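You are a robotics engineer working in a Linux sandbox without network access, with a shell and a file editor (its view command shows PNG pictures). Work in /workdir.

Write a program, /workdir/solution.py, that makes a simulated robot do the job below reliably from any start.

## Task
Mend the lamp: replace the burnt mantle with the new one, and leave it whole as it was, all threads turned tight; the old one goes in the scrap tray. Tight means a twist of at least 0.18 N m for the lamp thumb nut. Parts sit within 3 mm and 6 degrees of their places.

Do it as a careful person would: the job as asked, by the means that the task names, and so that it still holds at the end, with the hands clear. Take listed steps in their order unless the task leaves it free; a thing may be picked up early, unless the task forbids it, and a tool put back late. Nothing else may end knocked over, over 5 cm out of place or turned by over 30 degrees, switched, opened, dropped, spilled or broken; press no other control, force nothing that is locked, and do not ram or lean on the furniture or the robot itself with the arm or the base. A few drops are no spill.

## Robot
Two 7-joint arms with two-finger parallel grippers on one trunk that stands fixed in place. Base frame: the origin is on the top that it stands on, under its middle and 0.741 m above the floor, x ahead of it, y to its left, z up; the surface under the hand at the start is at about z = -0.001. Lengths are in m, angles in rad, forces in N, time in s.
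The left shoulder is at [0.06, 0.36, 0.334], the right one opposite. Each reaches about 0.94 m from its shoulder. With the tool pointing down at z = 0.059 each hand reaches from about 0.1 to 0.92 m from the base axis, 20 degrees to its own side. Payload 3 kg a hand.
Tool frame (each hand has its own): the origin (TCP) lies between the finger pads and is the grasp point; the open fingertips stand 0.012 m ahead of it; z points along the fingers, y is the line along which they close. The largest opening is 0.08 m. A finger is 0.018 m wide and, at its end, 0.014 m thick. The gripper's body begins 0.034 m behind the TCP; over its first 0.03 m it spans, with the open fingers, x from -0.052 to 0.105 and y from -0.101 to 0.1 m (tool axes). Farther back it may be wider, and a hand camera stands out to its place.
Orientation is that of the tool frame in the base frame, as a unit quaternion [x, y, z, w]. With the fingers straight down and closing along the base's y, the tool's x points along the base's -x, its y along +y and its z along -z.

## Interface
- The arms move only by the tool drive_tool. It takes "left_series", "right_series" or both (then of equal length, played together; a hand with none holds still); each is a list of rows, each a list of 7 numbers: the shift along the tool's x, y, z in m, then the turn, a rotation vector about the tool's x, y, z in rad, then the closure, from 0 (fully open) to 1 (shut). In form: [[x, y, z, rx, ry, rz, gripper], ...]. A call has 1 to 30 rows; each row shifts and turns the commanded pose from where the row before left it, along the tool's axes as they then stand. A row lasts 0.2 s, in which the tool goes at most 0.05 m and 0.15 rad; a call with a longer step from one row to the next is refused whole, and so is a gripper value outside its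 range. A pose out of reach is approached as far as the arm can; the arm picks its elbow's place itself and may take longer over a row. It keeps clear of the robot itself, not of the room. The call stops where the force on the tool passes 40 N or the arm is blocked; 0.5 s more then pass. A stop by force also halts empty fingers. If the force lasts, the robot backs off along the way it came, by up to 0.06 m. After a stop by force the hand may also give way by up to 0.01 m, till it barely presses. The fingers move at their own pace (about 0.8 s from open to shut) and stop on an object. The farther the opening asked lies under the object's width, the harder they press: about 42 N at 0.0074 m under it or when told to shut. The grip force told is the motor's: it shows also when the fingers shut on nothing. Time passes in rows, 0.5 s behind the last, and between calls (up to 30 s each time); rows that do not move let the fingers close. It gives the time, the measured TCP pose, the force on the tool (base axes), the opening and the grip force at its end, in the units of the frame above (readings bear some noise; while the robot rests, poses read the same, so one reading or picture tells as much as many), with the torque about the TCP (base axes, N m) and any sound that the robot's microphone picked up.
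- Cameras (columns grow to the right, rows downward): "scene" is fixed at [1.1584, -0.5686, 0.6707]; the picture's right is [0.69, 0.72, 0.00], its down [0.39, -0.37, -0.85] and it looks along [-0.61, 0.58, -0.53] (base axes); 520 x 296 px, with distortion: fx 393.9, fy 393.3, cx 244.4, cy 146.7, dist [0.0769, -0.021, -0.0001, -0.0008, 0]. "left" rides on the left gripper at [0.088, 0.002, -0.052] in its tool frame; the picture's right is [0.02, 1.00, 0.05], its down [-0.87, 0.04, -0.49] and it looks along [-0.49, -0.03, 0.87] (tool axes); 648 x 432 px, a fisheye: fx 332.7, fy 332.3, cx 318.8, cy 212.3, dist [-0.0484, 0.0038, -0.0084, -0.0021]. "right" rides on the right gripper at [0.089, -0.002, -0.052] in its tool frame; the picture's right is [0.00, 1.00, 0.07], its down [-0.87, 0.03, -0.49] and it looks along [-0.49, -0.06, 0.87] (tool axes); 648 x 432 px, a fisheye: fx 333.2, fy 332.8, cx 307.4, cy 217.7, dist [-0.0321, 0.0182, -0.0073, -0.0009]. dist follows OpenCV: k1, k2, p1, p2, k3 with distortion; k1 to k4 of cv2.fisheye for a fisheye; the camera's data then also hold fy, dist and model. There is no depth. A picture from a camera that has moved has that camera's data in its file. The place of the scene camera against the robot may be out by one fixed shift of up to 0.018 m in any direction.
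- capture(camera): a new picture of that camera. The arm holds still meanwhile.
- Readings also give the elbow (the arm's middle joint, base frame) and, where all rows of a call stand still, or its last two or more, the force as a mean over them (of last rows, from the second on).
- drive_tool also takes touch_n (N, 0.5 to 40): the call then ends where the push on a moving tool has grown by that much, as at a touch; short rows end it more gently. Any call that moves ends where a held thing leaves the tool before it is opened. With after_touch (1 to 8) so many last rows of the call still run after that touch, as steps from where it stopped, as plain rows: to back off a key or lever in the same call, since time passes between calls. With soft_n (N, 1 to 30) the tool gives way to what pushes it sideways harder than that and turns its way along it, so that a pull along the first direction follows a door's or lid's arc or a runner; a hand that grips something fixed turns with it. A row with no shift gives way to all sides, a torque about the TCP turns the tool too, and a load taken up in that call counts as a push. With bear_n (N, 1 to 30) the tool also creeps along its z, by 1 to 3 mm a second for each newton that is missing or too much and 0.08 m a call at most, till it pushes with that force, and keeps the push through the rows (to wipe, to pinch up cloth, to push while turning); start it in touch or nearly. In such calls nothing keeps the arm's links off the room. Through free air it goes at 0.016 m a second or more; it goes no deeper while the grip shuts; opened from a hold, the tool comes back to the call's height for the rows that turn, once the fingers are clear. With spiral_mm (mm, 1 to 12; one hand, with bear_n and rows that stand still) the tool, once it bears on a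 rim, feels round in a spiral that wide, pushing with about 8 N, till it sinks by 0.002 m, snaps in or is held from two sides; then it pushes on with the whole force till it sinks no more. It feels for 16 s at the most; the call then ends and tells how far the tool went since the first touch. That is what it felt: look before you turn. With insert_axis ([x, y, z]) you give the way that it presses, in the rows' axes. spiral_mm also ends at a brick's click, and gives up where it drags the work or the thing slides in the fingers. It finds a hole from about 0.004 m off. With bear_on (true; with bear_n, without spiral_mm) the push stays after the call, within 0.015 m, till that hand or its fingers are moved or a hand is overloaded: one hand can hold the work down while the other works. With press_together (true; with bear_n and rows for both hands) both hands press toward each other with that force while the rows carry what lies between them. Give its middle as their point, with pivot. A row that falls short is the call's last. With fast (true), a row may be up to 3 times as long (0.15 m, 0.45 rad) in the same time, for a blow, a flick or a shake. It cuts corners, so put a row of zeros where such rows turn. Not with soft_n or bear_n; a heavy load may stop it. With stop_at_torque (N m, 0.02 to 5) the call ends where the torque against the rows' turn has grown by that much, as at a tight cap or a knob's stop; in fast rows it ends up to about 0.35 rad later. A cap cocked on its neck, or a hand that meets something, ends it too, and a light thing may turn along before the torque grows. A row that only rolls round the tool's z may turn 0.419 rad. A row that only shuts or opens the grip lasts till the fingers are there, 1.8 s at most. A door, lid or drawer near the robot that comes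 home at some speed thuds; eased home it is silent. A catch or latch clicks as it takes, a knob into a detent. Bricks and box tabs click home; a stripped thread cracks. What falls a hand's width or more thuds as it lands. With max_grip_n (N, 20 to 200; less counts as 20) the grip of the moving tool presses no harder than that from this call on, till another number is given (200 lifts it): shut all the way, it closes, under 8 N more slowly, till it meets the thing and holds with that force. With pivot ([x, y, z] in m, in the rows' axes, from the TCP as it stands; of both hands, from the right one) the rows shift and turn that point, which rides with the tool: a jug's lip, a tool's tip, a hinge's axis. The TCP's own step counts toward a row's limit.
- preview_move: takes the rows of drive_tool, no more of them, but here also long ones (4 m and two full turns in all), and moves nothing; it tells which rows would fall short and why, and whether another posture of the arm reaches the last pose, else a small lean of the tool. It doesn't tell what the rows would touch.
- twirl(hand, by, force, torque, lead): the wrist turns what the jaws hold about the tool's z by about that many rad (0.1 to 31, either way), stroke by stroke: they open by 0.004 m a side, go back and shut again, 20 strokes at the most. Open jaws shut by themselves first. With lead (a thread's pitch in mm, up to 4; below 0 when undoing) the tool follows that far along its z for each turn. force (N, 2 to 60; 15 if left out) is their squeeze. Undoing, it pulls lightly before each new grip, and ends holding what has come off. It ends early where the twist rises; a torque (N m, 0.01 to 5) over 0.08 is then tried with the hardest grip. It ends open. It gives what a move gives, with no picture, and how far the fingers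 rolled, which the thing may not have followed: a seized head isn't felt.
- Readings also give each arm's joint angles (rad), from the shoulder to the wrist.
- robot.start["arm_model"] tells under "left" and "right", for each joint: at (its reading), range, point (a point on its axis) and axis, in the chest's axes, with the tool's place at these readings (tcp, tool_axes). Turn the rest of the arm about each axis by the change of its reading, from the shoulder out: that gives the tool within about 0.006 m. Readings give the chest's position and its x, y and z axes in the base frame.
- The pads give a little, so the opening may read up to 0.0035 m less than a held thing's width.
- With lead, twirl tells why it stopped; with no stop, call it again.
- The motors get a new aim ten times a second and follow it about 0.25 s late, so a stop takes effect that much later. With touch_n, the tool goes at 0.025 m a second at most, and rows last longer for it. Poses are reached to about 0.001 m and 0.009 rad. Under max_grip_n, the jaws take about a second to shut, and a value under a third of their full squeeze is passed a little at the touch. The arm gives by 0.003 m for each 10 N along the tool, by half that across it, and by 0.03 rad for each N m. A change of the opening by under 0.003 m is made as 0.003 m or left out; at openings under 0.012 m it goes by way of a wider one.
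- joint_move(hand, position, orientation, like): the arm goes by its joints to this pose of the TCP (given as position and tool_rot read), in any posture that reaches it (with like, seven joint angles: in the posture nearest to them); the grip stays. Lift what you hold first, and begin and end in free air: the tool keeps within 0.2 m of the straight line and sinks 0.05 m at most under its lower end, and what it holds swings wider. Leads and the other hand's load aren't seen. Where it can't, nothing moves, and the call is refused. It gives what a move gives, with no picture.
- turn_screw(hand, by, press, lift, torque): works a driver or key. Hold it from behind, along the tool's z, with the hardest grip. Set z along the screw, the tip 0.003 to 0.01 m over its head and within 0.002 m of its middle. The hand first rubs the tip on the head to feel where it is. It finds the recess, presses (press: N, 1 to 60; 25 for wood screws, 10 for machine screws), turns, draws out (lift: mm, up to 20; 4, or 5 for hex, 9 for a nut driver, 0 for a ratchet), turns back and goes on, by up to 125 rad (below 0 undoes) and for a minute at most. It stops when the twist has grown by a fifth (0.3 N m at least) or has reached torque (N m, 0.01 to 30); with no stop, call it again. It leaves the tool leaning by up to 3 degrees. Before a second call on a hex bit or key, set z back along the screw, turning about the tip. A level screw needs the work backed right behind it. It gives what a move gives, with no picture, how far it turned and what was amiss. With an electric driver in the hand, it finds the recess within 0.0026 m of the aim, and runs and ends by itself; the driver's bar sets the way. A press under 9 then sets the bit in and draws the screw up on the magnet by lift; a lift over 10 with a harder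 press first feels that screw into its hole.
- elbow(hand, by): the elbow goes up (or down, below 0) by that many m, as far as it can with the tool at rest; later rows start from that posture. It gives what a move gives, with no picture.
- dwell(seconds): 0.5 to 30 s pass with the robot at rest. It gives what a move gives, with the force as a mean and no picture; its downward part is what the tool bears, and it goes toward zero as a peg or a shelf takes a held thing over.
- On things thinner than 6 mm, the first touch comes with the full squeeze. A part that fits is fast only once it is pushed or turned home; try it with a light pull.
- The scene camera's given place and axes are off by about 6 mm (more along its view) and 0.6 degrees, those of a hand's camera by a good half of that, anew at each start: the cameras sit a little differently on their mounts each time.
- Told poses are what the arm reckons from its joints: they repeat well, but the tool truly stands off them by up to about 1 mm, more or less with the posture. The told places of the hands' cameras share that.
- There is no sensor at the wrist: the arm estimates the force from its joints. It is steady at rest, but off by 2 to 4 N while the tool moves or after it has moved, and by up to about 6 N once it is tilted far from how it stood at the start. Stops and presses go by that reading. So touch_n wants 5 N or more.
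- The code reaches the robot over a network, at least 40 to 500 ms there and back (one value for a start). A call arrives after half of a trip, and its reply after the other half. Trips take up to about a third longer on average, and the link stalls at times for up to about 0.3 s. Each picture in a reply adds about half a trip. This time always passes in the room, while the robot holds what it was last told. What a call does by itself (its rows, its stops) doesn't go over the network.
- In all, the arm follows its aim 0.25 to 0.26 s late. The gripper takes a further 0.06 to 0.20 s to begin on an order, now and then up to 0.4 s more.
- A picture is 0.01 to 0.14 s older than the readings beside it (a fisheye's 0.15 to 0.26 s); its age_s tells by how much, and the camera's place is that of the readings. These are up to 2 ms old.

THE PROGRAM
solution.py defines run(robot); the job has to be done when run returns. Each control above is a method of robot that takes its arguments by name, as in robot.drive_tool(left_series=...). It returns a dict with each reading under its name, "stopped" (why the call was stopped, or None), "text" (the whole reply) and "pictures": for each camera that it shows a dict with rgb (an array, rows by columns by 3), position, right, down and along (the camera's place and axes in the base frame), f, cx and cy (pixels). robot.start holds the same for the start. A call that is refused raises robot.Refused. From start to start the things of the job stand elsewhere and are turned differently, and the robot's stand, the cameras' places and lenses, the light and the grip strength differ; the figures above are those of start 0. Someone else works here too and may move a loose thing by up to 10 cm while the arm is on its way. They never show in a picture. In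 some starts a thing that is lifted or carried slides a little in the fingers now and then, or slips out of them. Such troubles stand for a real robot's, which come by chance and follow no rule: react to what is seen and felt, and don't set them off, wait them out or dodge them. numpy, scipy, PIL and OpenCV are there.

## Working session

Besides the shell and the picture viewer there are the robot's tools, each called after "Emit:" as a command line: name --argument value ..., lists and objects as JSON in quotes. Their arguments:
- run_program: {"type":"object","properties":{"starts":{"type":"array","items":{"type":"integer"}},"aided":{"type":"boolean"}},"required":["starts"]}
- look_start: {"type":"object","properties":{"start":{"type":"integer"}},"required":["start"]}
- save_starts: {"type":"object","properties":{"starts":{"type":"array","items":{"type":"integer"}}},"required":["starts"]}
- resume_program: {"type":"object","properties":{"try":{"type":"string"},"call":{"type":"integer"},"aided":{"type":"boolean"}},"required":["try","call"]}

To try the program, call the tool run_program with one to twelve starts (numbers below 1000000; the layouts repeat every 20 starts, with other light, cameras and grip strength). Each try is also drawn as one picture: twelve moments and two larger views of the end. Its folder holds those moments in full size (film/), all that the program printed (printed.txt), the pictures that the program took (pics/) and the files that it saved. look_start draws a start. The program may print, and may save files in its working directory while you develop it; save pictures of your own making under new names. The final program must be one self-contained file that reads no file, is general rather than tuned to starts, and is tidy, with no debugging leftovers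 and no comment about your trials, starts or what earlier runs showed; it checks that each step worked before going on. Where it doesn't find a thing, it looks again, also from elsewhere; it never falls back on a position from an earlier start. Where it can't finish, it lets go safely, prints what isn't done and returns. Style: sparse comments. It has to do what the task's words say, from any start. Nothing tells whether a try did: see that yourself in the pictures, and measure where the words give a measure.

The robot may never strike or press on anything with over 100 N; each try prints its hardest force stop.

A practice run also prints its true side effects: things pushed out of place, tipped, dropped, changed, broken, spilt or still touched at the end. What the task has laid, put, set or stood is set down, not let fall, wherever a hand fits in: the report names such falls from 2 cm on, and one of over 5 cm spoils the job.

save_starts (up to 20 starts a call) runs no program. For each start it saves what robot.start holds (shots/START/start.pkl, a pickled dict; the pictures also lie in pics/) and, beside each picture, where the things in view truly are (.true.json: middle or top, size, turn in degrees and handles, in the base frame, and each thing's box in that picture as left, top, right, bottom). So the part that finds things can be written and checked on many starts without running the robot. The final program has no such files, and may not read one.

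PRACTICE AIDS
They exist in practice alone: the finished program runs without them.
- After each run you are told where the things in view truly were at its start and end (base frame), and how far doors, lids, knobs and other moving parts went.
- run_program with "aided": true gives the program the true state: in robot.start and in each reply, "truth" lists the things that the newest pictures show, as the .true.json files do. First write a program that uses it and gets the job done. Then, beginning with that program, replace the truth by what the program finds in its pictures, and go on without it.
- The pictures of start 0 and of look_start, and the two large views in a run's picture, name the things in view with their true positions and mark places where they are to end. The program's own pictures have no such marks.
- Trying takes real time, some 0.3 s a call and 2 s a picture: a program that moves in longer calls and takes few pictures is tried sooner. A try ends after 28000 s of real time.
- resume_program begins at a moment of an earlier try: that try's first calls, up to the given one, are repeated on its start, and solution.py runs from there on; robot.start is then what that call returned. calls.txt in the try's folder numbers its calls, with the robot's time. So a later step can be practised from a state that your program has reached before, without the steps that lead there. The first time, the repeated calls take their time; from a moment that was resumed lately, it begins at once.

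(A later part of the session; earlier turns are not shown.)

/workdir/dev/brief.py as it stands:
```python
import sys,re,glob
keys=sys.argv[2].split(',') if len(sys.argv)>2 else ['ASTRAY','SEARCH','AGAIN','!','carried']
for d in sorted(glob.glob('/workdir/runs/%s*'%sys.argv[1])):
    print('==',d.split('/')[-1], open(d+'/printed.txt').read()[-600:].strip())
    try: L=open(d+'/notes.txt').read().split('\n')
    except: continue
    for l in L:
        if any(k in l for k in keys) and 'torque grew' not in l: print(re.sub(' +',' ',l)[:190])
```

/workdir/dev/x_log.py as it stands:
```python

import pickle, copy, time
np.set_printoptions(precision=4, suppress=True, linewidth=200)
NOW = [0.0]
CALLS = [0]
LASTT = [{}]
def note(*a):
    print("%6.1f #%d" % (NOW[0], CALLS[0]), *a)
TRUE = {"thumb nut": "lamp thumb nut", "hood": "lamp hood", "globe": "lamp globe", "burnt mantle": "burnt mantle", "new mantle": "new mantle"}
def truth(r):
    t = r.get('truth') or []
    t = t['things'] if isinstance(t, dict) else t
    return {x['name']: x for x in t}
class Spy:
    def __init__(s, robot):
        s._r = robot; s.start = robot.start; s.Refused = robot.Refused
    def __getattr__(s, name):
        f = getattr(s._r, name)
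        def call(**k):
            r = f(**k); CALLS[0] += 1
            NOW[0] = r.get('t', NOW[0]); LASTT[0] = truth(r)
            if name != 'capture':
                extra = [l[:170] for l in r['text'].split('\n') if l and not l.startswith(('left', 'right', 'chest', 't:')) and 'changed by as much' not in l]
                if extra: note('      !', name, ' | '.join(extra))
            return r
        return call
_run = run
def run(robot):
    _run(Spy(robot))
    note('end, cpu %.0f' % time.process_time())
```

Emit:
run_program --starts '[219,239,237,212,214]' --aided true

```text
start 219: the program ran to its end; ended at 694 s after 445 calls; force stops 2, the hardest at 40 N; side effects: none; picture: runs/026_start219/film.png
truly, at the start (base frame, m): paraffin lamp middle [0.188, 0.129, 0.085], turned -62.0 degrees; new mantle middle [0.067, 0.24, 0.013], turned 2.0 degrees; lamp globe middle [0.184, 0.137, 0.106], turned -62.0 degrees; lamp hood middle [0.184, 0.137, 0.151], turned -62.0 degrees; lamp thumb nut middle [0.184, 0.137, 0.175], turned -73.0 degrees; burnt mantle middle [0.184, 0.137, 0.107], turned -62.0 degrees; scrap top [0.349, -0.1, -0.004], turned -92.0 degrees; leaflet middle [0.572, 0.272, 0.122], turned -104.0 degrees; scrap tray middle [0.349, -0.1, 0.006], turned -92.0 degrees
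truly, at the end (base frame, m): paraffin lamp middle [0.164, 0.13, 0.085], turned -62.0 degrees; new mantle middle [0.16, 0.138, 0.107], turned -3.0 degrees; lamp globe middle [0.16, 0.137, 0.106], turned -33.0 degrees; lamp hood middle [0.16, 0.137, 0.151], turned -106.0 degrees; lamp thumb nut middle [0.16, 0.137, 0.174], turned -168.0 degrees; burnt mantle middle [0.358, -0.102, 0.017], turned -74.0 degrees; scrap top [0.349, -0.1, -0.004], turned -92.0 degrees

start 239: the program ran to its end; ended at 499 s after 250 calls; force stops 0; side effects: none; picture: runs/026_start239/film.png
truly, at the start (base frame, m): paraffin lamp middle [0.188, 0.129, 0.085], turned -62.0 degrees; new mantle middle [0.067, 0.24, 0.013], turned 2.0 degrees; lamp globe middle [0.184, 0.137, 0.106], turned -62.0 degrees; lamp hood middle [0.184, 0.137, 0.151], turned -62.0 degrees; lamp thumb nut middle [0.184, 0.137, 0.175], turned -73.0 degrees; burnt mantle middle [0.184, 0.137, 0.107], turned -62.0 degrees; scrap top [0.349, -0.1, -0.004], turned -92.0 degrees; leaflet middle [0.572, 0.272, 0.122], turned -104.0 degrees
truly, at the end (base frame, m): paraffin lamp middle [0.301, 0.128, 0.085], turned -59.0 degrees; new mantle middle [0.296, 0.136, 0.107], turned 0.0 degrees; lamp globe middle [0.566, -0.052, 0.027], turned -140.0 degrees; lamp hood middle [0.502, -0.213, 0.009], turned -62.0 degrees; lamp thumb nut middle [0.456, 0.007, 0.0], turned 105.0 degrees; burnt mantle middle [0.351, -0.091, 0.017], turned -18.0 degrees; scrap top [0.349, -0.1, -0.004], turned -92.0 degrees; scrap tray middle [0.349, -0.1, 0.006], turned -92.0 degrees
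Stopped: there is no room for the hand. Not done: fitting the new mantle, fitting the globe, fitting the hood, fitting the thumb nut, tightening the thumb nut, checking the lamp.

start 237: the program ran to its end; ended at 742 s after 457 calls; force stops 0; side effects: none; picture: runs/026_start237/film.png
truly, at the start (base frame, m): paraffin lamp middle [0.659, -0.111, 0.098], turned -2.0 degrees; new mantle middle [0.462, -0.179, 0.018], turned -64.0 degrees; lamp globe middle [0.65, -0.111, 0.121], turned -2.0 degrees; lamp hood middle [0.65, -0.111, 0.171], turned -2.0 degrees; lamp thumb nut middle [0.65, -0.111, 0.197], turned 80.0 degrees; burnt mantle middle [0.65, -0.111, 0.122], turned -2.0 degrees; scrap top [0.855, 0.069, -0.001], turned 13.0 degrees; leaflet middle [0.525, 0.136, 0.135], turned -3.0 degrees
truly, at the end (base frame, m): paraffin lamp middle [0.659, -0.113, 0.098], turned -8.0 degrees; new mantle middle [0.65, -0.112, 0.122], turned -47.0 degrees; lamp globe middle [0.649, -0.112, 0.121], turned 0.0 degrees; lamp hood middle [0.649, -0.112, 0.171], turned -109.0 degrees; lamp thumb nut middle [0.649, -0.112, 0.197], turned -130.0 degrees; burnt mantle middle [0.895, 0.072, 0.012], turned 16.0 degrees; scrap top [0.855, 0.068, -0.001], turned 14.0 degrees; leaflet middle [0.525, 0.136, 0.135], turned -3.0 degrees

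start 212: the program ran to its end; ended at 587 s after 385 calls; force stops 0; side effects: none; picture: runs/026_start212/film.png
truly, at the start (base frame, m): paraffin lamp middle [0.471, -0.046, 0.099], turned -139.0 degrees; new mantle middle [0.688, -0.056, 0.019], turned 32.0 degrees; lamp globe middle [0.478, -0.04, 0.123], turned -139.0 degrees; lamp hood middle [0.478, -0.04, 0.173], turned -139.0 degrees; lamp thumb nut middle [0.478, -0.04, 0.199], turned 178.0 degrees; burnt mantle middle [0.478, -0.04, 0.124], turned -139.0 degrees; scrap top [0.214, -0.083, 0.0], turned 169.0 degrees; leaflet middle [0.532, -0.359, 0.139], turned 153.0 degrees
truly, at the end (base frame, m): paraffin lamp middle [0.472, -0.046, 0.099], turned -139.0 degrees; new mantle middle [0.479, -0.04, 0.124], turned -19.0 degrees; lamp globe middle [0.479, -0.04, 0.123], turned -10.0 degrees; lamp hood middle [0.479, -0.04, 0.173], turned -139.0 degrees; lamp thumb nut middle [0.479, -0.04, 0.198], turned 177.0 degrees; burnt mantle middle [0.205, -0.069, 0.023], turned -124.0 degrees; scrap top [0.214, -0.083, 0.0], turned 169.0 degrees; leaflet middle [0.532, -0.359, 0.139], turned 153.0 degrees

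start 214: the program ran to its end; ended at 568 s after 377 calls; force stops 0; side effects: none; picture: runs/026_start214/film.png
truly, at the start (base frame, m): paraffin lamp middle [0.588, -0.045, 0.091], turned -43.0 degrees; new mantle middle [0.433, -0.139, 0.018], turned 73.0 degrees; lamp globe middle [0.581, -0.039, 0.112], turned -43.0 degrees; lamp hood middle [0.581, -0.039, 0.158], turned -43.0 degrees; lamp thumb nut middle [0.581, -0.039, 0.183], turned -130.0 degrees; burnt mantle middle [0.581, -0.039, 0.113], turned -43.0 degrees; scrap top [0.801, 0.065, 0.001], turned 8.0 degrees; leaflet middle [0.462, 0.23, 0.133], turned 8.0 degrees
truly, at the end (base frame, m): paraffin lamp middle [0.586, -0.05, 0.091], turned -52.0 degrees; lamp globe middle [0.582, -0.042, 0.112], turned 153.0 degrees; lamp hood middle [0.581, -0.042, 0.158], turned 7.0 degrees; lamp thumb nut middle [0.581, -0.043, 0.181], turned 45.0 degrees; burnt mantle middle [0.793, 0.064, 0.022], turned -98.0 degrees; scrap top [0.801, 0.065, 0.001], turned 8.0 degrees; leaflet middle [0.462, 0.23, 0.133], turned 8.0 degrees; scrap tray middle [0.801, 0.065, 0.011], turned 8.0 degrees
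```

```bash
cd /workdir/dev; python3 brief.py '026_' 'REFUSED,ASTRAY,MISSED,AGAIN,SEARCH,end,stop,carried,lamp off' | grep -v preview; grep -n -A22 'carried' ../runs/026_start219/notes.txt | tail -32| cut -c1-200
```

```text
== 026_start212 
 583.0 #383 lamp off [-0.0009 -0.0002 0. ] -0.050000000000000266
 587.4 #385 rss 370 end, cpu 81
== 026_start214 
 563.5 #375 lamp off [0.0001 0.0029 0. ] 0.23499999999999988
 567.6 #377 rss 341 end, cpu 70
== 026_start219 
 94.0 #38 lamp off [ 0.1102 -0. 0. ] -0.04500000000000037
 102.8 #44 ! drive_tool stops so far: 1, the hardest at 40 N | stopped in row 8 (right hand): the force on the tool passed its limit at 40 N (the readings are from after the stop); the comma
 102.8 #44 carried [ 0.1102 -0. 0. ] -0.04500000000000037 [2.4 1.2 1.5] 0.019
 104.0 #45 ! drive_tool stops so far: 2, the hardest at 40 N | stopped in row 3 (right hand): the force on the tool passed its limit at 40 N (the readings are from after the stop); the comma
 105.2 #46 ! drive_tool stops so far: 2, the hardest at 40 N
 106.3 #47 ! drive_tool stops so far: 2, the hardest at 40 N
 108.0 #48 ! drive_tool stops so far: 2, the hardest at 40 N
 109.6 #49 ! joint_move stops so far: 2, the hardest at 40 N
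 111.8 #51 ! joint_move stops so far: 2, the hardest at 40 N
 115.3 #53 ! drive_tool stops so far: 2, the hardest at 40 N
 118.0 #55 ! drive_tool stops so far: 2, the hardest at 40 N
 118.0 #56 lamp off [0.0939 0.0001 0. ] -0.015000000000000124
 120.1 #57 ! drive_tool stops so far: 2, the hardest at 40 N
 122.2 #59 ! drive_tool stops so far: 2, the hardest at 40 N
 123.1 #60 ! drive_tool stops so far: 2, the hardest at 40 N
 123.9 #61 ! drive_tool stops so far: 2, the hardest at 40 N
 124.7 #62 ! drive_tool stops so far: 2, the hardest at 40 N
 126.5 #63 ! drive_tool stops so far: 2, the hardest at 40 N
 129.4 #64 ! drive_tool stops so far: 2, the hardest at 40 N | stopped in row 9 (right hand): the held thing left the tool; the commanded pose is now the measured one
 130.3 #65 ! drive_tool stops so far: 2, the hardest at 40 N
 131.7 #66 ! drive_tool stops so far: 2, the hardest at 40 N
 132.8 #67 ! drive_tool stops so far: 2, the hardest at 40 N
 134.6 #68 ! drive_tool stops so far: 2, the hardest at 40 N
 136.1 #69 ! joint_move stops so far: 2, the hardest at 40 N
 137.4 #70 ! joint_move stops so far: 2, the hardest at 40 N
 140.4 #72 ! joint_move stops so far: 2, the hardest at 40 N
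 144.0 #74 ! drive_tool stops so far: 2, the hardest at 40 N
 146.7 #76 ! drive_tool stops so far: 2, the hardest at 40 N
 146.7 #77 lamp off [ 0.0384 -0.0001 0. ] -0.04000000000000048
 148.8 #78 ! drive_tool stops so far: 2, the hardest at 40 N
 151.0 #80 ! drive_tool stops so far: 2, the hardest at 40 N
 151.8 #81 ! drive_tool stops so far: 2, the hardest at 40 N
 153.6 #82 ! drive_tool stops so far: 2, the hardest at 40 N
 155.6 #83 ! drive_tool stops so far: 2, the hardest at 40 N
 155.6 #83 carried [ 0.0384 -0.0001 0. ] -0.04000000000000048 [ 0.1 1.3 -9.1] 0.0248
 157.5 #84 ! drive_tool stops so far: 2, the hardest at 40 N
 158.7 #85 ! drive_tool stops so far: 2, the hardest at 40 N
 159.8 #86 ! drive_tool stops so far: 2, the hardest at 40 N
 161.5 #87 ! drive_tool stops so far: 2, the hardest at 40 N
 165.1 #89 ! drive_tool stops so far: 2, the hardest at 40 N
 166.1 #90 ! elbow stops so far: 2, the hardest at 40 N
 168.8 #92 ! drive_tool stops so far: 2, the hardest at 40 N
 168.8 #93 lamp off [-0.0004 0. 0. ] -0.015000000000000124
 172.0 #94 ! drive_tool stops so far: 2, the hardest at 40 N
 174.1 #96 ! drive_tool stops so far: 2, the hardest at 40 N
 175.0 #97 ! drive_tool stops so far: 2, the hardest at 40 N
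 176.2 #98 ! drive_tool stops so far: 2, the hardest at 40 N
 177.5 #99 ! drive_tool stops so far: 2, the hardest at 40 N
 179.5 #100 ! drive_tool stops so far: 2, the hardest at 40 N
 181.0 #101 ! drive_tool stops so far: 2, the hardest at 40 N
 182.0 #102 ! drive_tool stops so far: 2, the hardest at 40 N
 183.2 #103 ! drive_tool stops so far: 2, the hardest at 40 N
 185.4 #105 ! drive_tool stops so far: 2, the hardest at 40 N
 187.3 #106 ! drive_tool stops so far: 2, the hardest at 40 N
 190.5 #107 ! drive_tool stops so far: 2, the hardest at 40 N
 191.8 #108 ! drive_tool stops so far: 2, the hardest at 40 N
 192.8 #109 ! drive_tool stops so far: 2, the hardest at 40 N
 196.2 #110 ! drive_tool stops so far: 2, the hardest at 40 N
 198.1 #112 ! drive_tool stops so far: 2, the hardest at 40 N
 200.0 #113 ! drive_tool stops so far: 2, the hardest at 40 N
 203.3 #114 ! drive_tool stops so far: 2, the hardest at 40 N
 204.4 #115 ! drive_tool stops so far: 2, the hardest at 40 N
 205.4 #116 ! drive_tool stops so far: 2, the hardest at 40 N
 208.8 #117 ! drive_tool stops so far: 2, the hardest at 40 N
 210.7 #119 ! drive_tool stops so far: 2, the hardest at 40 N
 213.4 #120 ! drive_tool stops so far: 2, the hardest at 40 N
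 216.6 #121 ! drive_tool stops so far: 2, the hardest at 40 N
 218.4 #122 ! drive_tool stops so far: 2, the hardest at 40 N
 219.5 #123 ! drive_tool stops so far: 2, the hardest at 40 N
 222.8 #124 ! drive_tool stops so far: 2, the hardest at 40 N
 224.8 #126 ! drive_tool stops so far: 2, the hardest at 40 N
 225.7 #127 ! drive_tool stops so far: 2, the hardest at 40 N
 226.5 #128 ! drive_tool stops so far: 2, the hardest at 40 N
 227.3 #129 ! drive_tool stops so far: 2, the hardest at 40 N
 229.2 #130 ! drive_tool stops so far: 2, the hardest at 40 N
 232.5 #131 ! drive_tool stops so far: 2, the hardest at 40 N
 233.7 #132 ! drive_tool stops so far: 2, the hardest at 40 N
 234.8 #133 ! drive_tool stops so far: 2, the hardest at 40 N
 238.2 #134 ! drive_tool stops so far: 2, the hardest at 40 N
 239.2 #135 ! elbow stops so far: 2, the hardest at 40 N
 241.2 #137 ! drive_tool stops so far: 2, the hardest at 40 N
 242.1 #138 ! drive_tool stops so far: 2, the hardest at 40 N
 242.9 #139 ! drive_tool stops so far: 2, the hardest at 40 N
 243.8 #140 ! drive_tool stops so far: 2, the hardest at 40 N
 245.7 #141 ! drive_tool stops so far: 2, the hardest at 40 N
 249.0 #142 ! drive_tool stops so far: 2, the hardest at 40 N
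 250.2 #143 ! drive_tool stops so far: 2, the hardest at 40 N
 251.3 #144 ! drive_tool stops so far: 2, the hardest at 40 N
 254.7 #145 ! drive_tool stops so far: 2, the hardest at 40 N
 255.6 #146 ! elbow stops so far: 2, the hardest at 40 N
 257.8 #148 ! drive_tool stops so far: 2, the hardest at 40 N
 259.6 #149 ! drive_tool stops so far: 2, the hardest at 40 N
 262.9 #150 ! drive_tool stops so far: 2, the hardest at 40 N
 263.7 #151 ! drive_tool stops so far: 2, the hardest at 40 N
 264.6 #152 ! drive_tool stops so far: 2, the hardest at 40 N
 265.4 #153 ! drive_tool stops so far: 2, the hardest at 40 N
 266.2 #154 ! drive_tool stops so far: 2, the hardest at 40 N
 267.7 #155 ! drive_tool stops so far: 2, the hardest at 40 N
 272.9 #158 ! elbow stops so far: 2, the hardest at 40 N
 275.9 #159 ! joint_move stops so far: 2, the hardest at 40 N
 279.1 #160 ! joint_move stops so far: 2, the hardest at 40 N
 280.8 #162 ! drive_tool stops so far: 2, the hardest at 40 N
 283.3 #163 ! drive_tool stops so far: 2, the hardest at 40 N
 284.4 #164 ! drive_tool stops so far: 2, the hardest at 40 N
 285.6 #165 ! drive_tool stops so far: 2, the hardest at 40 N
 287.3 #167 ! drive_tool stops so far: 2, the hardest at 40 N
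 290.1 #169 ! joint_move stops so far: 2, the hardest at 40 N
 291.9 #170 ! joint_move stops so far: 2, the hardest at 40 N
 294.1 #172 ! drive_tool stops so far: 2, the hardest at 40 N
 295.0 #173 ! drive_tool stops so far: 2, the hardest at 40 N
 295.8 #174 ! drive_tool stops so far: 2, the hardest at 40 N
 296.6 #175 ! drive_tool stops so far: 2, the hardest at 40 N
 298.5 #176 ! drive_tool stops so far: 2, the hardest at 40 N
 301.1 #177 ! drive_tool stops so far: 2, the hardest at 40 N
 306.6 #180 ! joint_move stops so far: 2, the hardest at 40 N
 308.9 #181 ! joint_move stops so far: 2, the hardest at 40 N
 310.8 #183 ! drive_tool stops so far: 2, the hardest at 40 N
 313.7 #184 ! drive_tool stops so far: 2, the hardest at 40 N
 314.9 #185 ! drive_tool stops so far: 2, the hardest at 40 N
 316.2 #186 ! drive_tool stops so far: 2, the hardest at 40 N
 318.1 #188 ! drive_tool stops so far: 2, the hardest at 40 N
 321.2 #190 ! joint_move stops so far: 2, the hardest at 40 N
 322.2 #191 ! joint_move stops so far: 2, the hardest at 40 N
 324.8 #193 ! drive_tool stops so far: 2, the hardest at 40 N
 325.7 #194 ! drive_tool stops so far: 2, the hardest at 40 N
 326.5 #195 ! drive_tool stops so far: 2, the hardest at 40 N
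 328.3 #196 ! drive_tool stops so far: 2, the hardest at 40 N
 332.6 #197 ! drive_tool stops so far: 2, the hardest at 40 N
 338.9 #200 ! joint_move stops so far: 2, the hardest at 40 N
 340.6 #201 ! joint_move stops so far: 2, the hardest at 40 N
 342.5 #203 ! drive_tool stops so far: 2, the hardest at 40 N
 345.1 #204 ! drive_tool stops so far: 2, the hardest at 40 N
 346.2 #205 ! drive_tool stops so far: 2, the hardest at 40 N
 347.5 #206 ! drive_tool stops so far: 2, the hardest at 40 N
 350.2 #208 ! drive_tool stops so far: 2, the hardest at 40 N
 352.6 #210 ! joint_move stops so far: 2, the hardest at 40 N
 354.6 #211 ! joint_move stops so far: 2, the hardest at 40 N
 357.4 #213 ! drive_tool stops so far: 2, the hardest at 40 N
 358.3 #214 ! drive_tool stops so far: 2, the hardest at 40 N
 359.1 #215 ! drive_tool stops so far: 2, the hardest at 40 N
 359.9 #216 ! drive_tool stops so far: 2, the hardest at 40 N
 362.0 #217 ! drive_tool stops so far: 2, the hardest at 40 N
 365.8 #218 ! drive_tool stops so far: 2, the hardest at 40 N
 369.7 #221 ! joint_move stops so far: 2, the hardest at 40 N
 371.4 #222 ! joint_move stops so far: 2, the hardest at 40 N
 373.4 #224 ! drive_tool stops so far: 2, the hardest at 40 N
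 375.9 #225 ! drive_tool stops so far: 2, the hardest at 40 N
 377.1 #226 ! drive_tool stops so far: 2, the hardest at 40 N
 378.4 #227 ! drive_tool stops so far: 2, the hardest at 40 N
 383.2 #230 ! joint_move stops so far: 2, the hardest at 40 N
 385.2 #231 ! joint_move stops so far: 2, the hardest at 40 N
 386.6 #233 ! drive_tool stops so far: 2, the hardest at 40 N
 387.9 #234 ! drive_tool stops so far: 2, the hardest at 40 N
 388.7 #235 ! drive_tool stops so far: 2, the hardest at 40 N
 389.5 #236 ! drive_tool stops so far: 2, the hardest at 40 N
 391.4 #237 ! drive_tool stops so far: 2, the hardest at 40 N
 393.0 #238 ! drive_tool stops so far: 2, the hardest at 40 N
 396.4 #241 ! joint_move stops so far: 2, the hardest at 40 N
 397.8 #242 ! joint_move stops so far: 2, the hardest at 40 N
 399.5 #244 ! drive_tool stops so far: 2, the hardest at 40 N
 400.3 #245 ! drive_tool stops so far: 2, the hardest at 40 N
 401.1 #246 ! drive_tool stops so far: 2, the hardest at 40 N
 402.0 #247 ! drive_tool stops so far: 2, the hardest at 40 N
 408.0 #248 ! drive_tool stops so far: 2, the hardest at 40 N
 408.8 #249 ! drive_tool stops so far: 2, the hardest at 40 N
 409.7 #250 ! drive_tool stops so far: 2, the hardest at 40 N
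 411.2 #252 ! drive_tool stops so far: 2, the hardest at 40 N
 412.0 #253 ! drive_tool stops so far: 2, the hardest at 40 N
 412.8 #254 ! drive_tool stops so far: 2, the hardest at 40 N
 413.7 #255 ! drive_tool stops so far: 2, the hardest at 40 N
 415.0 #256 ! drive_tool stops so far: 2, the hardest at 40 N
 415.9 #257 ! drive_tool stops so far: 2, the hardest at 40 N
 421.4 #258 ! drive_tool stops so far: 2, the hardest at 40 N
 423.3 #260 ! drive_tool stops so far: 2, the hardest at 40 N
 425.0 #261 ! drive_tool stops so far: 2, the hardest at 40 N
 426.9 #263 ! drive_tool stops so far: 2, the hardest at 40 N
 430.1 #265 ! joint_move stops so far: 2, the hardest at 40 N
 432.1 #266 ! joint_move stops so far: 2, the hardest at 40 N
 433.6 #268 ! drive_tool stops so far: 2, the hardest at 40 N
 434.9 #269 ! drive_tool stops so far: 2, the hardest at 40 N
 435.7 #270 ! drive_tool stops so far: 2, the hardest at 40 N
 436.5 #271 ! drive_tool stops so far: 2, the hardest at 40 N
 437.4 #272 ! drive_tool stops so far: 2, the hardest at 40 N
 439.2 #273 ! drive_tool stops so far: 2, the hardest at 40 N
 440.6 #274 ! drive_tool stops so far: 2, the hardest at 40 N
 444.3 #277 ! joint_move stops so far: 2, the hardest at 40 N
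 445.8 #278 ! joint_move stops so far: 2, the hardest at 40 N
 447.5 #280 ! drive_tool stops so far: 2, the hardest at 40 N
 448.5 #281 ! drive_tool stops so far: 2, the hardest at 40 N
 449.3 #282 ! drive_tool stops so far: 2, the hardest at 40 N
 450.2 #283 ! drive_tool stops so far: 2, the hardest at 40 N
 456.8 #284 ! drive_tool stops so far: 2, the hardest at 40 N
 462.2 #285 ! drive_tool stops so far: 2, the hardest at 40 N
 463.2 #286 ! drive_tool stops so far: 2, the hardest at 40 N
 465.0 #287 ! drive_tool stops so far: 2, the hardest at 40 N
 466.8 #289 ! drive_tool stops so far: 2, the hardest at 40 N
 468.2 #290 ! drive_tool stops so far: 2, the hardest at 40 N
 470.6 #292 ! drive_tool stops so far: 2, the hardest at 40 N
 472.9 #294 ! joint_move stops so far: 2, the hardest at 40 N
 474.5 #295 ! joint_move stops so far: 2, the hardest at 40 N
 476.0 #297 ! drive_tool stops so far: 2, the hardest at 40 N
 477.3 #298 ! drive_tool stops so far: 2, the hardest at 40 N
 479.1 #299 ! drive_tool stops so far: 2, the hardest at 40 N
 480.5 #300 ! drive_tool stops so far: 2, the hardest at 40 N
 483.9 #303 ! joint_move stops so far: 2, the hardest at 40 N
 485.2 #304 ! joint_move stops so far: 2, the hardest at 40 N
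 487.0 #306 ! drive_tool stops so far: 2, the hardest at 40 N
 493.1 #307 ! drive_tool stops so far: 2, the hardest at 40 N
 495.3 #309 ! drive_tool stops so far: 2, the hardest at 40 N
 496.6 #310 ! drive_tool stops so far: 2, the hardest at 40 N
 498.4 #312 ! drive_tool stops so far: 2, the hardest at 40 N
 501.4 #314 ! joint_move stops so far: 2, the hardest at 40 N
 503.9 #315 ! joint_move stops so far: 2, the hardest at 40 N
 505.3 #317 ! drive_tool stops so far: 2, the hardest at 40 N
 506.6 #318 ! drive_tool stops so far: 2, the hardest at 40 N
 507.4 #319 ! drive_tool stops so far: 2, the hardest at 40 N
 508.2 #320 ! drive_tool stops so far: 2, the hardest at 40 N
 509.1 #321 ! drive_tool stops so far: 2, the hardest at 40 N
 510.9 #322 ! drive_tool stops so far: 2, the hardest at 40 N
 512.3 #323 ! drive_tool stops so far: 2, the hardest at 40 N
 516.8 #325 ! joint_move stops so far: 2, the hardest at 40 N
 519.4 #326 ! joint_move stops so far: 2, the hardest at 40 N
 521.3 #328 ! drive_tool stops so far: 2, the hardest at 40 N
 522.1 #329 ! drive_tool stops so far: 2, the hardest at 40 N
 522.9 #330 ! drive_tool stops so far: 2, the hardest at 40 N
 523.8 #331 ! drive_tool stops so far: 2, the hardest at 40 N
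 525.5 #332 ! drive_tool stops so far: 2, the hardest at 40 N
 533.1 #334 ! drive_tool stops so far: 2, the hardest at 40 N
 534.1 #335 ! drive_tool stops so far: 2, the hardest at 40 N
 535.1 #336 ! drive_tool stops so far: 2, the hardest at 40 N
 538.8 #338 ! drive_tool stops so far: 2, the hardest at 40 N
 540.9 #340 ! drive_tool stops so far: 2, the hardest at 40 N
 542.8 #341 ! drive_tool stops so far: 2, the hardest at 40 N
 546.1 #342 ! drive_tool stops so far: 2, the hardest at 40 N
 547.1 #343 ! drive_tool stops so far: 2, the hardest at 40 N
 548.1 #344 ! drive_tool stops so far: 2, the hardest at 40 N
 551.5 #345 ! drive_tool stops so far: 2, the hardest at 40 N
 553.4 #347 ! drive_tool stops so far: 2, the hardest at 40 N
 554.3 #348 ! drive_tool stops so far: 2, the hardest at 40 N
 555.1 #349 ! drive_tool stops so far: 2, the hardest at 40 N
 557.0 #350 ! drive_tool stops so far: 2, the hardest at 40 N
 560.3 #351 ! drive_tool stops so far: 2, the hardest at 40 N
 561.3 #352 ! drive_tool stops so far: 2, the hardest at 40 N
 562.4 #353 ! drive_tool stops so far: 2, the hardest at 40 N
 565.8 #354 ! drive_tool stops so far: 2, the hardest at 40 N
 567.9 #356 ! drive_tool stops so far: 2, the hardest at 40 N
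 568.8 #357 ! drive_tool stops so far: 2, the hardest at 40 N
 569.6 #358 ! drive_tool stops so far: 2, the hardest at 40 N
 570.5 #359 ! drive_tool stops so far: 2, the hardest at 40 N
 572.6 #360 ! drive_tool stops so far: 2, the hardest at 40 N
 575.8 #361 ! drive_tool stops so far: 2, the hardest at 40 N
 576.9 #362 ! drive_tool stops so far: 2, the hardest at 40 N
 577.9 #363 ! drive_tool stops so far: 2, the hardest at 40 N
 581.3 #364 ! drive_tool stops so far: 2, the hardest at 40 N
 582.3 #365 ! elbow stops so far: 2, the hardest at 40 N
 584.1 #367 ! drive_tool stops so far: 2, the hardest at 40 N
 584.9 #368 ! drive_tool stops so far: 2, the hardest at 40 N
 585.8 #369 ! drive_tool stops so far: 2, the hardest at 40 N
 586.6 #370 ! drive_tool stops so far: 2, the hardest at 40 N
 588.5 #371 ! drive_tool stops so far: 2, the hardest at 40 N
 591.7 #372 ! drive_tool stops so far: 2, the hardest at 40 N
 593.2 #373 ! drive_tool stops so far: 2, the hardest at 40 N
 594.2 #374 ! drive_tool stops so far: 2, the hardest at 40 N
 597.7 #375 ! drive_tool stops so far: 2, the hardest at 40 N
 598.8 #376 ! elbow stops so far: 2, the hardest at 40 N
 600.7 #378 ! drive_tool stops so far: 2, the hardest at 40 N
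 602.6 #379 ! drive_tool stops so far: 2, the hardest at 40 N
 605.8 #380 ! drive_tool stops so far: 2, the hardest at 40 N
 606.9 #381 ! drive_tool stops so far: 2, the hardest at 40 N
 607.9 #382 ! drive_tool stops so far: 2, the hardest at 40 N
 611.3 #383 ! drive_tool stops so far: 2, the hardest at 40 N
 612.3 #384 ! elbow stops so far: 2, the hardest at 40 N
 614.2 #386 ! drive_tool stops so far: 2, the hardest at 40 N
 616.1 #387 ! drive_tool stops so far: 2, the hardest at 40 N
 617.5 #388 ! drive_tool stops so far: 2, the hardest at 40 N
 618.6 #389 ! drive_tool stops so far: 2, the hardest at 40 N
 619.6 #390 ! drive_tool stops so far: 2, the hardest at 40 N
 621.2 #391 ! drive_tool stops so far: 2, the hardest at 40 N
 622.2 #392 ! elbow stops so far: 2, the hardest at 40 N
 624.0 #394 ! drive_tool stops so far: 2, the hardest at 40 N
 624.9 #395 ! drive_tool stops so far: 2, the hardest at 40 N
 626.5 #396 ! drive_tool stops so far: 2, the hardest at 40 N
 627.7 #397 ! drive_tool stops so far: 2, the hardest at 40 N
 630.4 #398 ! drive_tool stops so far: 2, the hardest at 40 N
 631.8 #399 ! drive_tool stops so far: 2, the hardest at 40 N
 632.8 #400 ! drive_tool stops so far: 2, the hardest at 40 N
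 634.2 #401 ! drive_tool stops so far: 2, the hardest at 40 N
 635.2 #402 ! elbow stops so far: 2, the hardest at 40 N
 637.3 #404 ! drive_tool stops so far: 2, the hardest at 40 N
 638.1 #405 ! drive_tool stops so far: 2, the hardest at 40 N
 639.0 #406 ! drive_tool stops so far: 2, the hardest at 40 N
 639.8 #407 ! drive_tool stops so far: 2, the hardest at 40 N
 641.1 #408 ! drive_tool stops so far: 2, the hardest at 40 N
 642.3 #409 ! drive_tool stops so far: 2, the hardest at 40 N
 644.9 #410 ! drive_tool stops so far: 2, the hardest at 40 N
 646.4 #411 ! drive_tool stops so far: 2, the hardest at 40 N
 647.4 #412 ! drive_tool stops so far: 2, the hardest at 40 N
 648.8 #413 ! drive_tool stops so far: 2, the hardest at 40 N
 649.8 #414 ! elbow stops so far: 2, the hardest at 40 N
 651.9 #416 ! drive_tool stops so far: 2, the hardest at 40 N
 653.2 #417 ! drive_tool stops so far: 2, the hardest at 40 N
 654.4 #418 ! drive_tool stops so far: 2, the hardest at 40 N
 658.5 #420 ! drive_tool stops so far: 2, the hardest at 40 N
 659.5 #421 ! drive_tool stops so far: 2, the hardest at 40 N
 660.5 #422 ! drive_tool stops so far: 2, the hardest at 40 N
 661.5 #423 ! elbow stops so far: 2, the hardest at 40 N
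 665.3 #425 ! drive_tool stops so far: 2, the hardest at 40 N
 667.0 #426 ! elbow stops so far: 2, the hardest at 40 N
 669.6 #428 ! drive_tool stops so far: 2, the hardest at 40 N
 669.6 #429 lamp off [-0.1129 -0.0013 0. ] 0.11500000000000021
 671.7 #430 ! drive_tool stops so far: 2, the hardest at 40 N
 673.7 #432 ! drive_tool stops so far: 2, the hardest at 40 N
 675.0 #433 ! drive_tool stops so far: 2, the hardest at 40 N
 679.0 #434 ! drive_tool stops so far: 2, the hardest at 40 N
 679.0 #434 carried [-0.1129 -0.0013 0. ] 0.11500000000000021 [ 1.2 -0.1 -8.6] 0.0248
 680.7 #435 ! drive_tool stops so far: 2, the hardest at 40 N
 681.9 #436 ! drive_tool stops so far: 2, the hardest at 40 N
 683.0 #437 ! drive_tool stops so far: 2, the hardest at 40 N
 684.3 #438 ! drive_tool stops so far: 2, the hardest at 40 N
 686.9 #440 ! drive_tool stops so far: 2, the hardest at 40 N
 689.1 #442 ! drive_tool stops so far: 2, the hardest at 40 N
 689.1 #443 lamp off [-0.0005 0.0005 0. ] -0.050000000000000266
 691.3 #444 ! drive_tool stops so far: 2, the hardest at 40 N
 693.5 #445 ! drive_tool stops so far: 2, the hardest at 40 N
 693.5 #445 rss 415 end, cpu 85
== 026_start237 
 85.2 #38 lamp off [ 0.03 -0.0523 0. ] -0.10999999999999943
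 95.6 #45 carried [ 0.03 -0.0523 0. ] -0.10999999999999943 [ 1.8 -2.3 -12.4] 0.0276
 108.8 #55 lamp off [-0.0002 -0.0019 0. ] -0.019999999999999574
 333.0 #199 REFUSED it found no way there; nothing moved [0.054 0.339 0.035 1.384 0.756 1.595 1.332] [ 0.4231 1.293 0.1714 0.9105 0.4494 0.2388 -3.039 ]
 352.6 #202 ASTRAY [0.8372 0.065 0.0796] [ 0.244 1.353 0.463 0.92 -0.176 0.215 -2.698] [ 0.4231 1.293 0.1714 0.9105 0.4494 0.2388 -3.039 ]
 712.8 #436 lamp off [-0.0309 0.0497 0. ] 0.04499999999999993
 723.8 #444 carried [-0.0309 0.0497 0. ] 0.04499999999999993 [ -1. -2.2 -11.6] 0.0276
 737.6 #454 lamp off [0.0009 0.0007 0. ] -0.024999999999999467
 742.3 #456 rss 401 end, cpu 79
== 026_start239 Stopped: there is no room for the hand. Not done: fitting the new mantle, fitting the globe, fitting the hood, fitting the thumb nut, tightening the thumb nut, checking the lamp.
 95.7 #37 lamp off [0.1099 0. 0. ] -0.10000000000000009
 109.2 #46 carried [0.1099 0. 0. ] -0.10000000000000009 [-1.8 -0.2 -9.9] 0.0248
 121.5 #55 lamp off [0.0009 0.0011 0. ] 0.020000000000000018
 403.6 #230 SEARCH new mantle
 415.2 #232 SEARCH new mantle
 424.7 #234 SEARCH new mantle
 433.1 #236 SEARCH new mantle
 443.1 #238 SEARCH new mantle
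 450.8 #240 SEARCH new mantle
 463.0 #242 SEARCH new mantle
 477.4 #244 SEARCH new mantle
 486.0 #246 SEARCH new mantle
 493.5 #248 AGAIN new mantle
 498.5 #250 rss 432 end, cpu 114
96- 165.1 #89       ! drive_tool stops so far: 2, the hardest at 40 N
97- 166.1 #90       ! elbow stops so far: 2, the hardest at 40 N
98- 166.1 #90    elbow [ 1.48   0.148 -0.312  2.234  0.07   0.768  1.194]
99- 166.1 #91    lamp 0.58 [0.2346 0.     0.     0.4549 0.5677 0.7255] [-0.0529 -0.0241 -0.0003  0.0074  1.0099]
100- 168.8 #92       ! drive_tool stops so far: 2, the hardest at 40 N
101- 168.8 #93    lamp 0.62 [0.3196 0.     0.     0.5237 0.5372 0.7959] [-0.295  -0.1758 -0.0059 -0.0035  1.437 ]
102- 168.8 #93 lamp off [-0.0004  0.      0.    ] -0.015000000000000124
103- 168.8 #93 rss 415 STEP taking off the thumb nut
104- 172.0 #94       ! drive_tool stops so far: 2, the hardest at 40 N
105- 172.0 #95    lamp 0.59 [0.3022 0.     0.     0.5071 0.5422 0.6972] [ 0.2828 -0.0077 -0.0005  0.0022  1.0765]
106- 174.1 #96       ! drive_tool stops so far: 2, the hardest at 40 N
107- 175.0 #97       ! drive_tool stops so far: 2, the hardest at 40 N
108- 176.2 #98       ! drive_tool stops so far: 2, the hardest at 40 N
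109- 177.5 #99       ! drive_tool stops so far: 2, the hardest at 40 N
110- 179.5 #100       ! drive_tool stops so far: 2, the hardest at 40 N
111- 179.5 #100    twisted [-0.1034  0.206  -0.2633] 0.0248 [-0.5 -2.5 13.1] [-0.34  0.06  0.  ]
112- 181.0 #101       ! drive_tool stops so far: 2, the hardest at 40 N
--
571: 679.0 #434 carried [-0.1129 -0.0013  0.    ] 0.11500000000000021 [ 1.2 -0.1 -8.6] 0.0248
572- 680.7 #435       ! drive_tool stops so far: 2, the hardest at 40 N
573- 681.9 #436       ! drive_tool stops so far: 2, the hardest at 40 N
574- 683.0 #437       ! drive_tool stops so far: 2, the hardest at 40 N
575- 684.3 #438       ! drive_tool stops so far: 2, the hardest at 40 N
576- 684.3 #439    lamp 0.57 [0.3214 0.     0.     0.6294 0.3947 0.7571] [ 0.1837 -0.5865 -0.0014  0.0194  0.3693]
577- 686.9 #440       ! drive_tool stops so far: 2, the hardest at 40 N
578- 686.9 #441    lamp 0.61 [0.384  0.     0.     0.5542 0.492  0.7379] [-0.4067  0.2416 -0.016   0.0072  0.5152]
579- 689.1 #442       ! drive_tool stops so far: 2, the hardest at 40 N
580- 689.1 #443    lamp 0.60 [0.3168 0.     0.     0.5833 0.4833 0.743 ] [ 0.0745 -0.2385  0.0029  0.0056  0.4124]
581- 689.1 #443 lamp off [-0.0005  0.0005  0.    ] -0.050000000000000266
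582- 691.3 #444       ! drive_tool stops so far: 2, the hardest at 40 N
583- 693.5 #445       ! drive_tool stops so far: 2, the hardest at 40 N
584- 693.5 #445 rss 415 end, cpu 85
```

```bash
cd /workdir/dev; grep -A60 'STEP fitting the new' ../runs/026_start239/notes.txt | grep -v 'every row'| cut -c1-200
```

```text
 353.3 #201 rss 397 STEP fitting the new mantle
 353.3 #202    choice 0 [16.5123 41.3849 46.1821]
 353.3 #202 travel [0.0647 0.2379 0.0785] yaw -1.39 [0.     1.0603 0.    ] gap 0.009 2
 362.1 #205    part new mantle 0.60 [ 0.0671  0.2394 -0.0043] [0. 0. 1.]
 375.1 #211    hold new mantle 0.0227 [ 0.5  0.1 -0.7]
 376.6 #213    held new mantle 0.69 [-1.5097 -0.0327  1.4436] [ 0.0001 -0.3159]
 376.6 #214    choice 0 [0.0963 0.0972 0.1006]
 376.6 #214 travel [0.2979 0.1281 0.2334] yaw -1.38 [-0.      1.0654  0.    ] gap 0.009 2
 381.7 #217    held new mantle 0.64 [ 0.198  -0.1546 -0.2733] [ 0.0008 -0.1806]
 381.7 #217    lamp 0.64 [0.6378 0.    ] [ 0.1043 -0.951   0.      0.      0.    ]
 395.3 #221    touch 4.0 mm [-0.4199  0.9105] [-0.8 -1.6 -1.6] 0.0224
 396.2 #222    nudge 2.3 mm [ 0.5 -1.8 -1. ]
 397.4 #223    touch 1.2 mm [-0.2199  0.8105] [ 0.5  0.7 -0.4] 0.0224
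 398.3 #224    nudge 1.1 mm [-1.6 -1.1  7.3]
 399.2 #226    held new mantle 0.15 [-4.2762  0.0148  2.2554] [-0.0003 -0.5697]
 399.2 #226    held new mantle 0.16 [-3.5606  0.0089  1.8243] [-0.0002 -0.5125]
 399.2 #226    held new mantle 0.15 [-3.8407 -0.0087  1.9302] [-0.0001 -0.5316]
 399.2 #226    held new mantle 0.15 [ 2.8615 -0.4177  5.768 ] [ 0.0014 -0.3019]
 399.2 #226    held new mantle 0.14 [ 8.6548 -0.1881  2.6441] [-0.0023 -9.5444]
 399.2 #226    lamp 0.43 [0.3349 0.4549] [-0.1651  0.0171  0.      0.      0.    ]
 399.2 #226    short 1.1 0
 403.6 #229    lamp 0.52 [0.8578 0.2046 0.2408] [-0.1478  0.3324  0.046   0.0497 -8.5692]
 403.6 #229    lamp 0.55 [0.8423 0.2029 0.2818] [-0.0665 -0.0115 -0.2466  0.178   3.7458]
 403.6 #229    lamp 0.58 [0.8522 0.2462 0.2303] [ 0.0718  0.0847 -0.6492  0.9853 28.5152]
 403.6 #229    lamp 0.58 [0.8486 0.2626 0.2343] [-0.028  -0.0056 -0.6099  0.948  29.2059]
 403.6 #229    lamp 0.56 [0.8604 0.     0.021 ] [ 0.092  -0.0082 -0.7686  0.6833 45.0851]
 403.6 #229    lamp 0.49 [0.8337 0.     0.0201] [-0.0055  0.0005 -0.6648  0.6981 79.9924]
 403.6 #230    part new mantle 0.45
 403.6 #230 SEARCH new mantle
 403.6 #230 travel [0.3106 0.1092 0.33  ] yaw 2.07 [0. 0. 0.] gap 0.014 1
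 415.2 #232    part new mantle 0.45
 415.2 #232 SEARCH new mantle
 415.2 #232 travel [0.2673 0.1274 0.33  ] yaw 0.27 [0. 0. 0.] gap 0.112 1
 424.7 #234    part new mantle 0.45
 424.7 #234 SEARCH new mantle
 424.7 #234 travel [0.2846 0.1078 0.33  ] yaw 1.17 [0. 0. 0.] gap 0.112 1
 433.1 #236    part new mantle 0.45
 433.1 #236 SEARCH new mantle
 433.1 #236 travel [0.3258 0.1305 0.33  ] yaw 2.97 [0. 0. 0.] gap 0.129 1
 443.1 #238    part new mantle 0.45
 443.1 #238 SEARCH new mantle
 443.1 #238 travel [0.3185 0.1555 0.33  ] yaw 3.87 [0. 0. 0.] gap 0.132 1
 450.8 #240    part new mantle 0.45
 450.8 #240 SEARCH new mantle
 450.8 #240 travel [0.2719 0.1531 0.33  ] yaw -0.63 [0. 0. 0.] gap 0.082 1
 463.0 #242    part new mantle 0.45
 463.0 #242 SEARCH new mantle
 463.0 #242 travel [0.2943 0.1654 0.33  ] yaw 4.77 [0. 0. 0.] gap 0.082 1
 477.4 #244    part new mantle 0.45
 477.4 #244 SEARCH new mantle
 477.4 #244 travel [0.4539 0.1087 0.33  ] yaw 2.97 [0. 0. 0.] gap 0.113 1
 486.0 #246    part new mantle 0.45
 486.0 #246 SEARCH new mantle
 486.0 #246 travel [ 0.3733 -0.0047  0.33  ] yaw 2.07 [0. 0. 0.] gap 0.112 1
 493.5 #248    part new mantle 0.62 [ 0.3505 -0.0901 -0.0072] [0. 0. 1.]
 493.5 #248 AGAIN new mantle
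 498.5 #250 rss 432 end, cpu 114
```

```bash
cd /workdir/dev; sed -i "s/'chest', 't:'))/'chest', 't:', 'stops so far', 'every row is'))/" x_log.py; awk '$1>=93 && $1<=147' ../runs/026_start219/notes.txt | grep -v 'hardest at 40 N$' | cut -c1-150; sed -n '39,46p;60,66p' ../runs/026_start219/calls.txt | cut -c1-200; cat mont.py
```

```text
  94.0 #38    lamp 0.67 [0.5242 0.     0.     0.599  0.5267 0.7799] [-0.3897 -0.1858 -0.0002 -0.0005  1.2126]
  94.0 #38 lamp off [ 0.1102 -0.      0.    ] -0.04500000000000037
  97.5 #41    lamp 0.66 [0.5129 0.     0.     0.5892 0.5301 0.7787] [ 0.095   0.0412 -0.0009 -0.001   1.1738]
 102.8 #44       ! drive_tool stops so far: 1, the hardest at 40 N | stopped in row 8 (right hand): the force on the tool passed its limit at 40 N (th
 102.8 #44 carried [ 0.1102 -0.      0.    ] -0.04500000000000037 [2.4 1.2 1.5] 0.019
 104.0 #45       ! drive_tool stops so far: 2, the hardest at 40 N | stopped in row 3 (right hand): the force on the tool passed its limit at 40 N (th
 108.0 #48 travel [0.2136 0.1376 0.2088] yaw 4.11 [0. 0. 0.] gap 0.016 1
 109.6 #50    lamp 0.17 [0.2256 0.     0.     0.1751 0.1178 0.1614] [-9.4369  1.0789 -0.0015  0.0015  4.2575]
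 109.6 #50    lamp 0.60 [0.3857 0.     0.     0.5845 0.4951 0.7355] [ 6.9873  6.2091  0.0103 -0.0074  1.1984]
 109.6 #50 travel [0.2003 0.1371 0.2088] yaw 4.13 [0. 0. 0.] gap 0.016 1
 111.8 #52    lamp 0.62 [0.4509 0.     0.     0.5133 0.4959 0.7483] [ 0.2562  0.0414  0.01   -0.0062  1.0989]
 115.3 #54    lamp 0.63 [0.3336 0.     0.     0.6433 0.5529 0.7192] [ 0.0311  0.2492 -0.0004 -0.0057  1.2092]
 118.0 #56    lamp 0.62 [0.4496 0.     0.     0.5928 0.4536 0.7807] [-0.1917 -0.495   0.0002  0.0012  0.6098]
 118.0 #56 lamp off [0.0939 0.0001 0.    ] -0.015000000000000124
 120.1 #58    lamp 0.64 [0.4708 0.     0.     0.5865 0.4883 0.7892] [-0.0706  0.4206  0.0019  0.0006  1.0169]
 129.4 #64       ! drive_tool stops so far: 2, the hardest at 40 N | stopped in row 9 (right hand): the held thing left the tool; the commanded pose i
 134.6 #68 travel [0.2559 0.1374 0.2086] yaw 4.03 [0. 0. 0.] gap 0.016 2
 137.4 #71    lamp 0.06 [0.0541 0.0123 0.     0.0685 0.0544 0.0857] [-9.1979  7.367   0.0001 -0.     -7.362 ]
 137.4 #71    lamp 0.08 [0.0224 0.1292 0.0384 0.0406 0.1083 0.1355] [ 4.0747  3.257  -0.0003  0.0008 -4.1386]
 137.4 #71    lamp 0.08 [0.0503 0.0736 0.0156 0.0609 0.09   0.1477] [-1.9336 -0.3663  0.0005 -0.0004 -5.6137]
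 137.4 #71    lamp 0.07 [0.0516 0.     0.1262 0.0334 0.0584 0.1448] [  9.6912  -4.761    0.0003  -0.     -12.0436]
 137.4 #71    lamp 0.60 [0.3882 0.     0.     0.611  0.4868 0.7564] [-6.7242 -6.8433 -0.0047  0.0067  1.4016]
 137.4 #71 travel [0.2312 0.1381 0.209 ] yaw 4.08 [0. 0. 0.] gap 0.016 1
 140.4 #73    lamp 0.61 [0.2771 0.     0.     0.5758 0.5245 0.7708] [ 0.214  -0.1194 -0.0071  0.0073  1.2183]
 144.0 #75    lamp 0.60 [0.3035 0.     0.     0.465  0.5996 0.6824] [ 0.1586  0.1692 -0.0007  0.0103  1.0627]
 146.7 #77    lamp 0.63 [0.373  0.     0.     0.4988 0.5362 0.786 ] [-0.3599 -0.3462 -0.0023 -0.0015  1.327 ]
 146.7 #77 lamp off [ 0.0384 -0.0001  0.    ] -0.04000000000000048
39 96.4 s drive_tool
40 97.5 s drive_tool
41 98.0 s capture
42 99.5 s drive_tool
43 100.8 s drive_tool
44 102.8 s drive_tool
45 104.0 s drive_tool
46 105.2 s drive_tool
60 123.1 s drive_tool
61 123.9 s drive_tool
62 124.7 s drive_tool
63 126.5 s drive_tool
64 129.4 s drive_tool
65 130.3 s drive_tool
66 131.7 s drive_tool
import sys,cv2,numpy as np
def mont(ims,out,cols=3,scale=1.0,labels=None):
    ims=[cv2.resize(i,None,fx=scale,fy=scale,interpolation=cv2.INTER_CUBIC if scale>1 else cv2.INTER_AREA) for i in ims]
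    h=max(i.shape[0] for i in ims);w=max(i.shape[1] for i in ims)
    rows=(len(ims)+cols-1)//cols
    M=np.zeros((rows*h,cols*w,3),np.uint8)
    for k,i in enumerate(ims):
        r,c=divmod(k,cols);M[r*h:r*h+i.shape[0],c*w:c*w+i.shape[1]]=i
        if labels: cv2.putText(M,str(labels[k]),(c*w+3,r*h+14),0,0.45,(0,255,255),1)
    cv2.imwrite(out,M)
if __name__=='__main__':
    out,cols,scale,flip=sys.argv[1],int(sys.argv[2]),float(sys.argv[3]),int(sys.argv[4])
    ims=[cv2.imread(f) for f in sys.argv[5:]]
    if flip: ims=[i[::-1,::-1] for i in ims]
    mont(ims,out,cols,scale,[f.split('/')[-1] for f in sys.argv[5:]])
```

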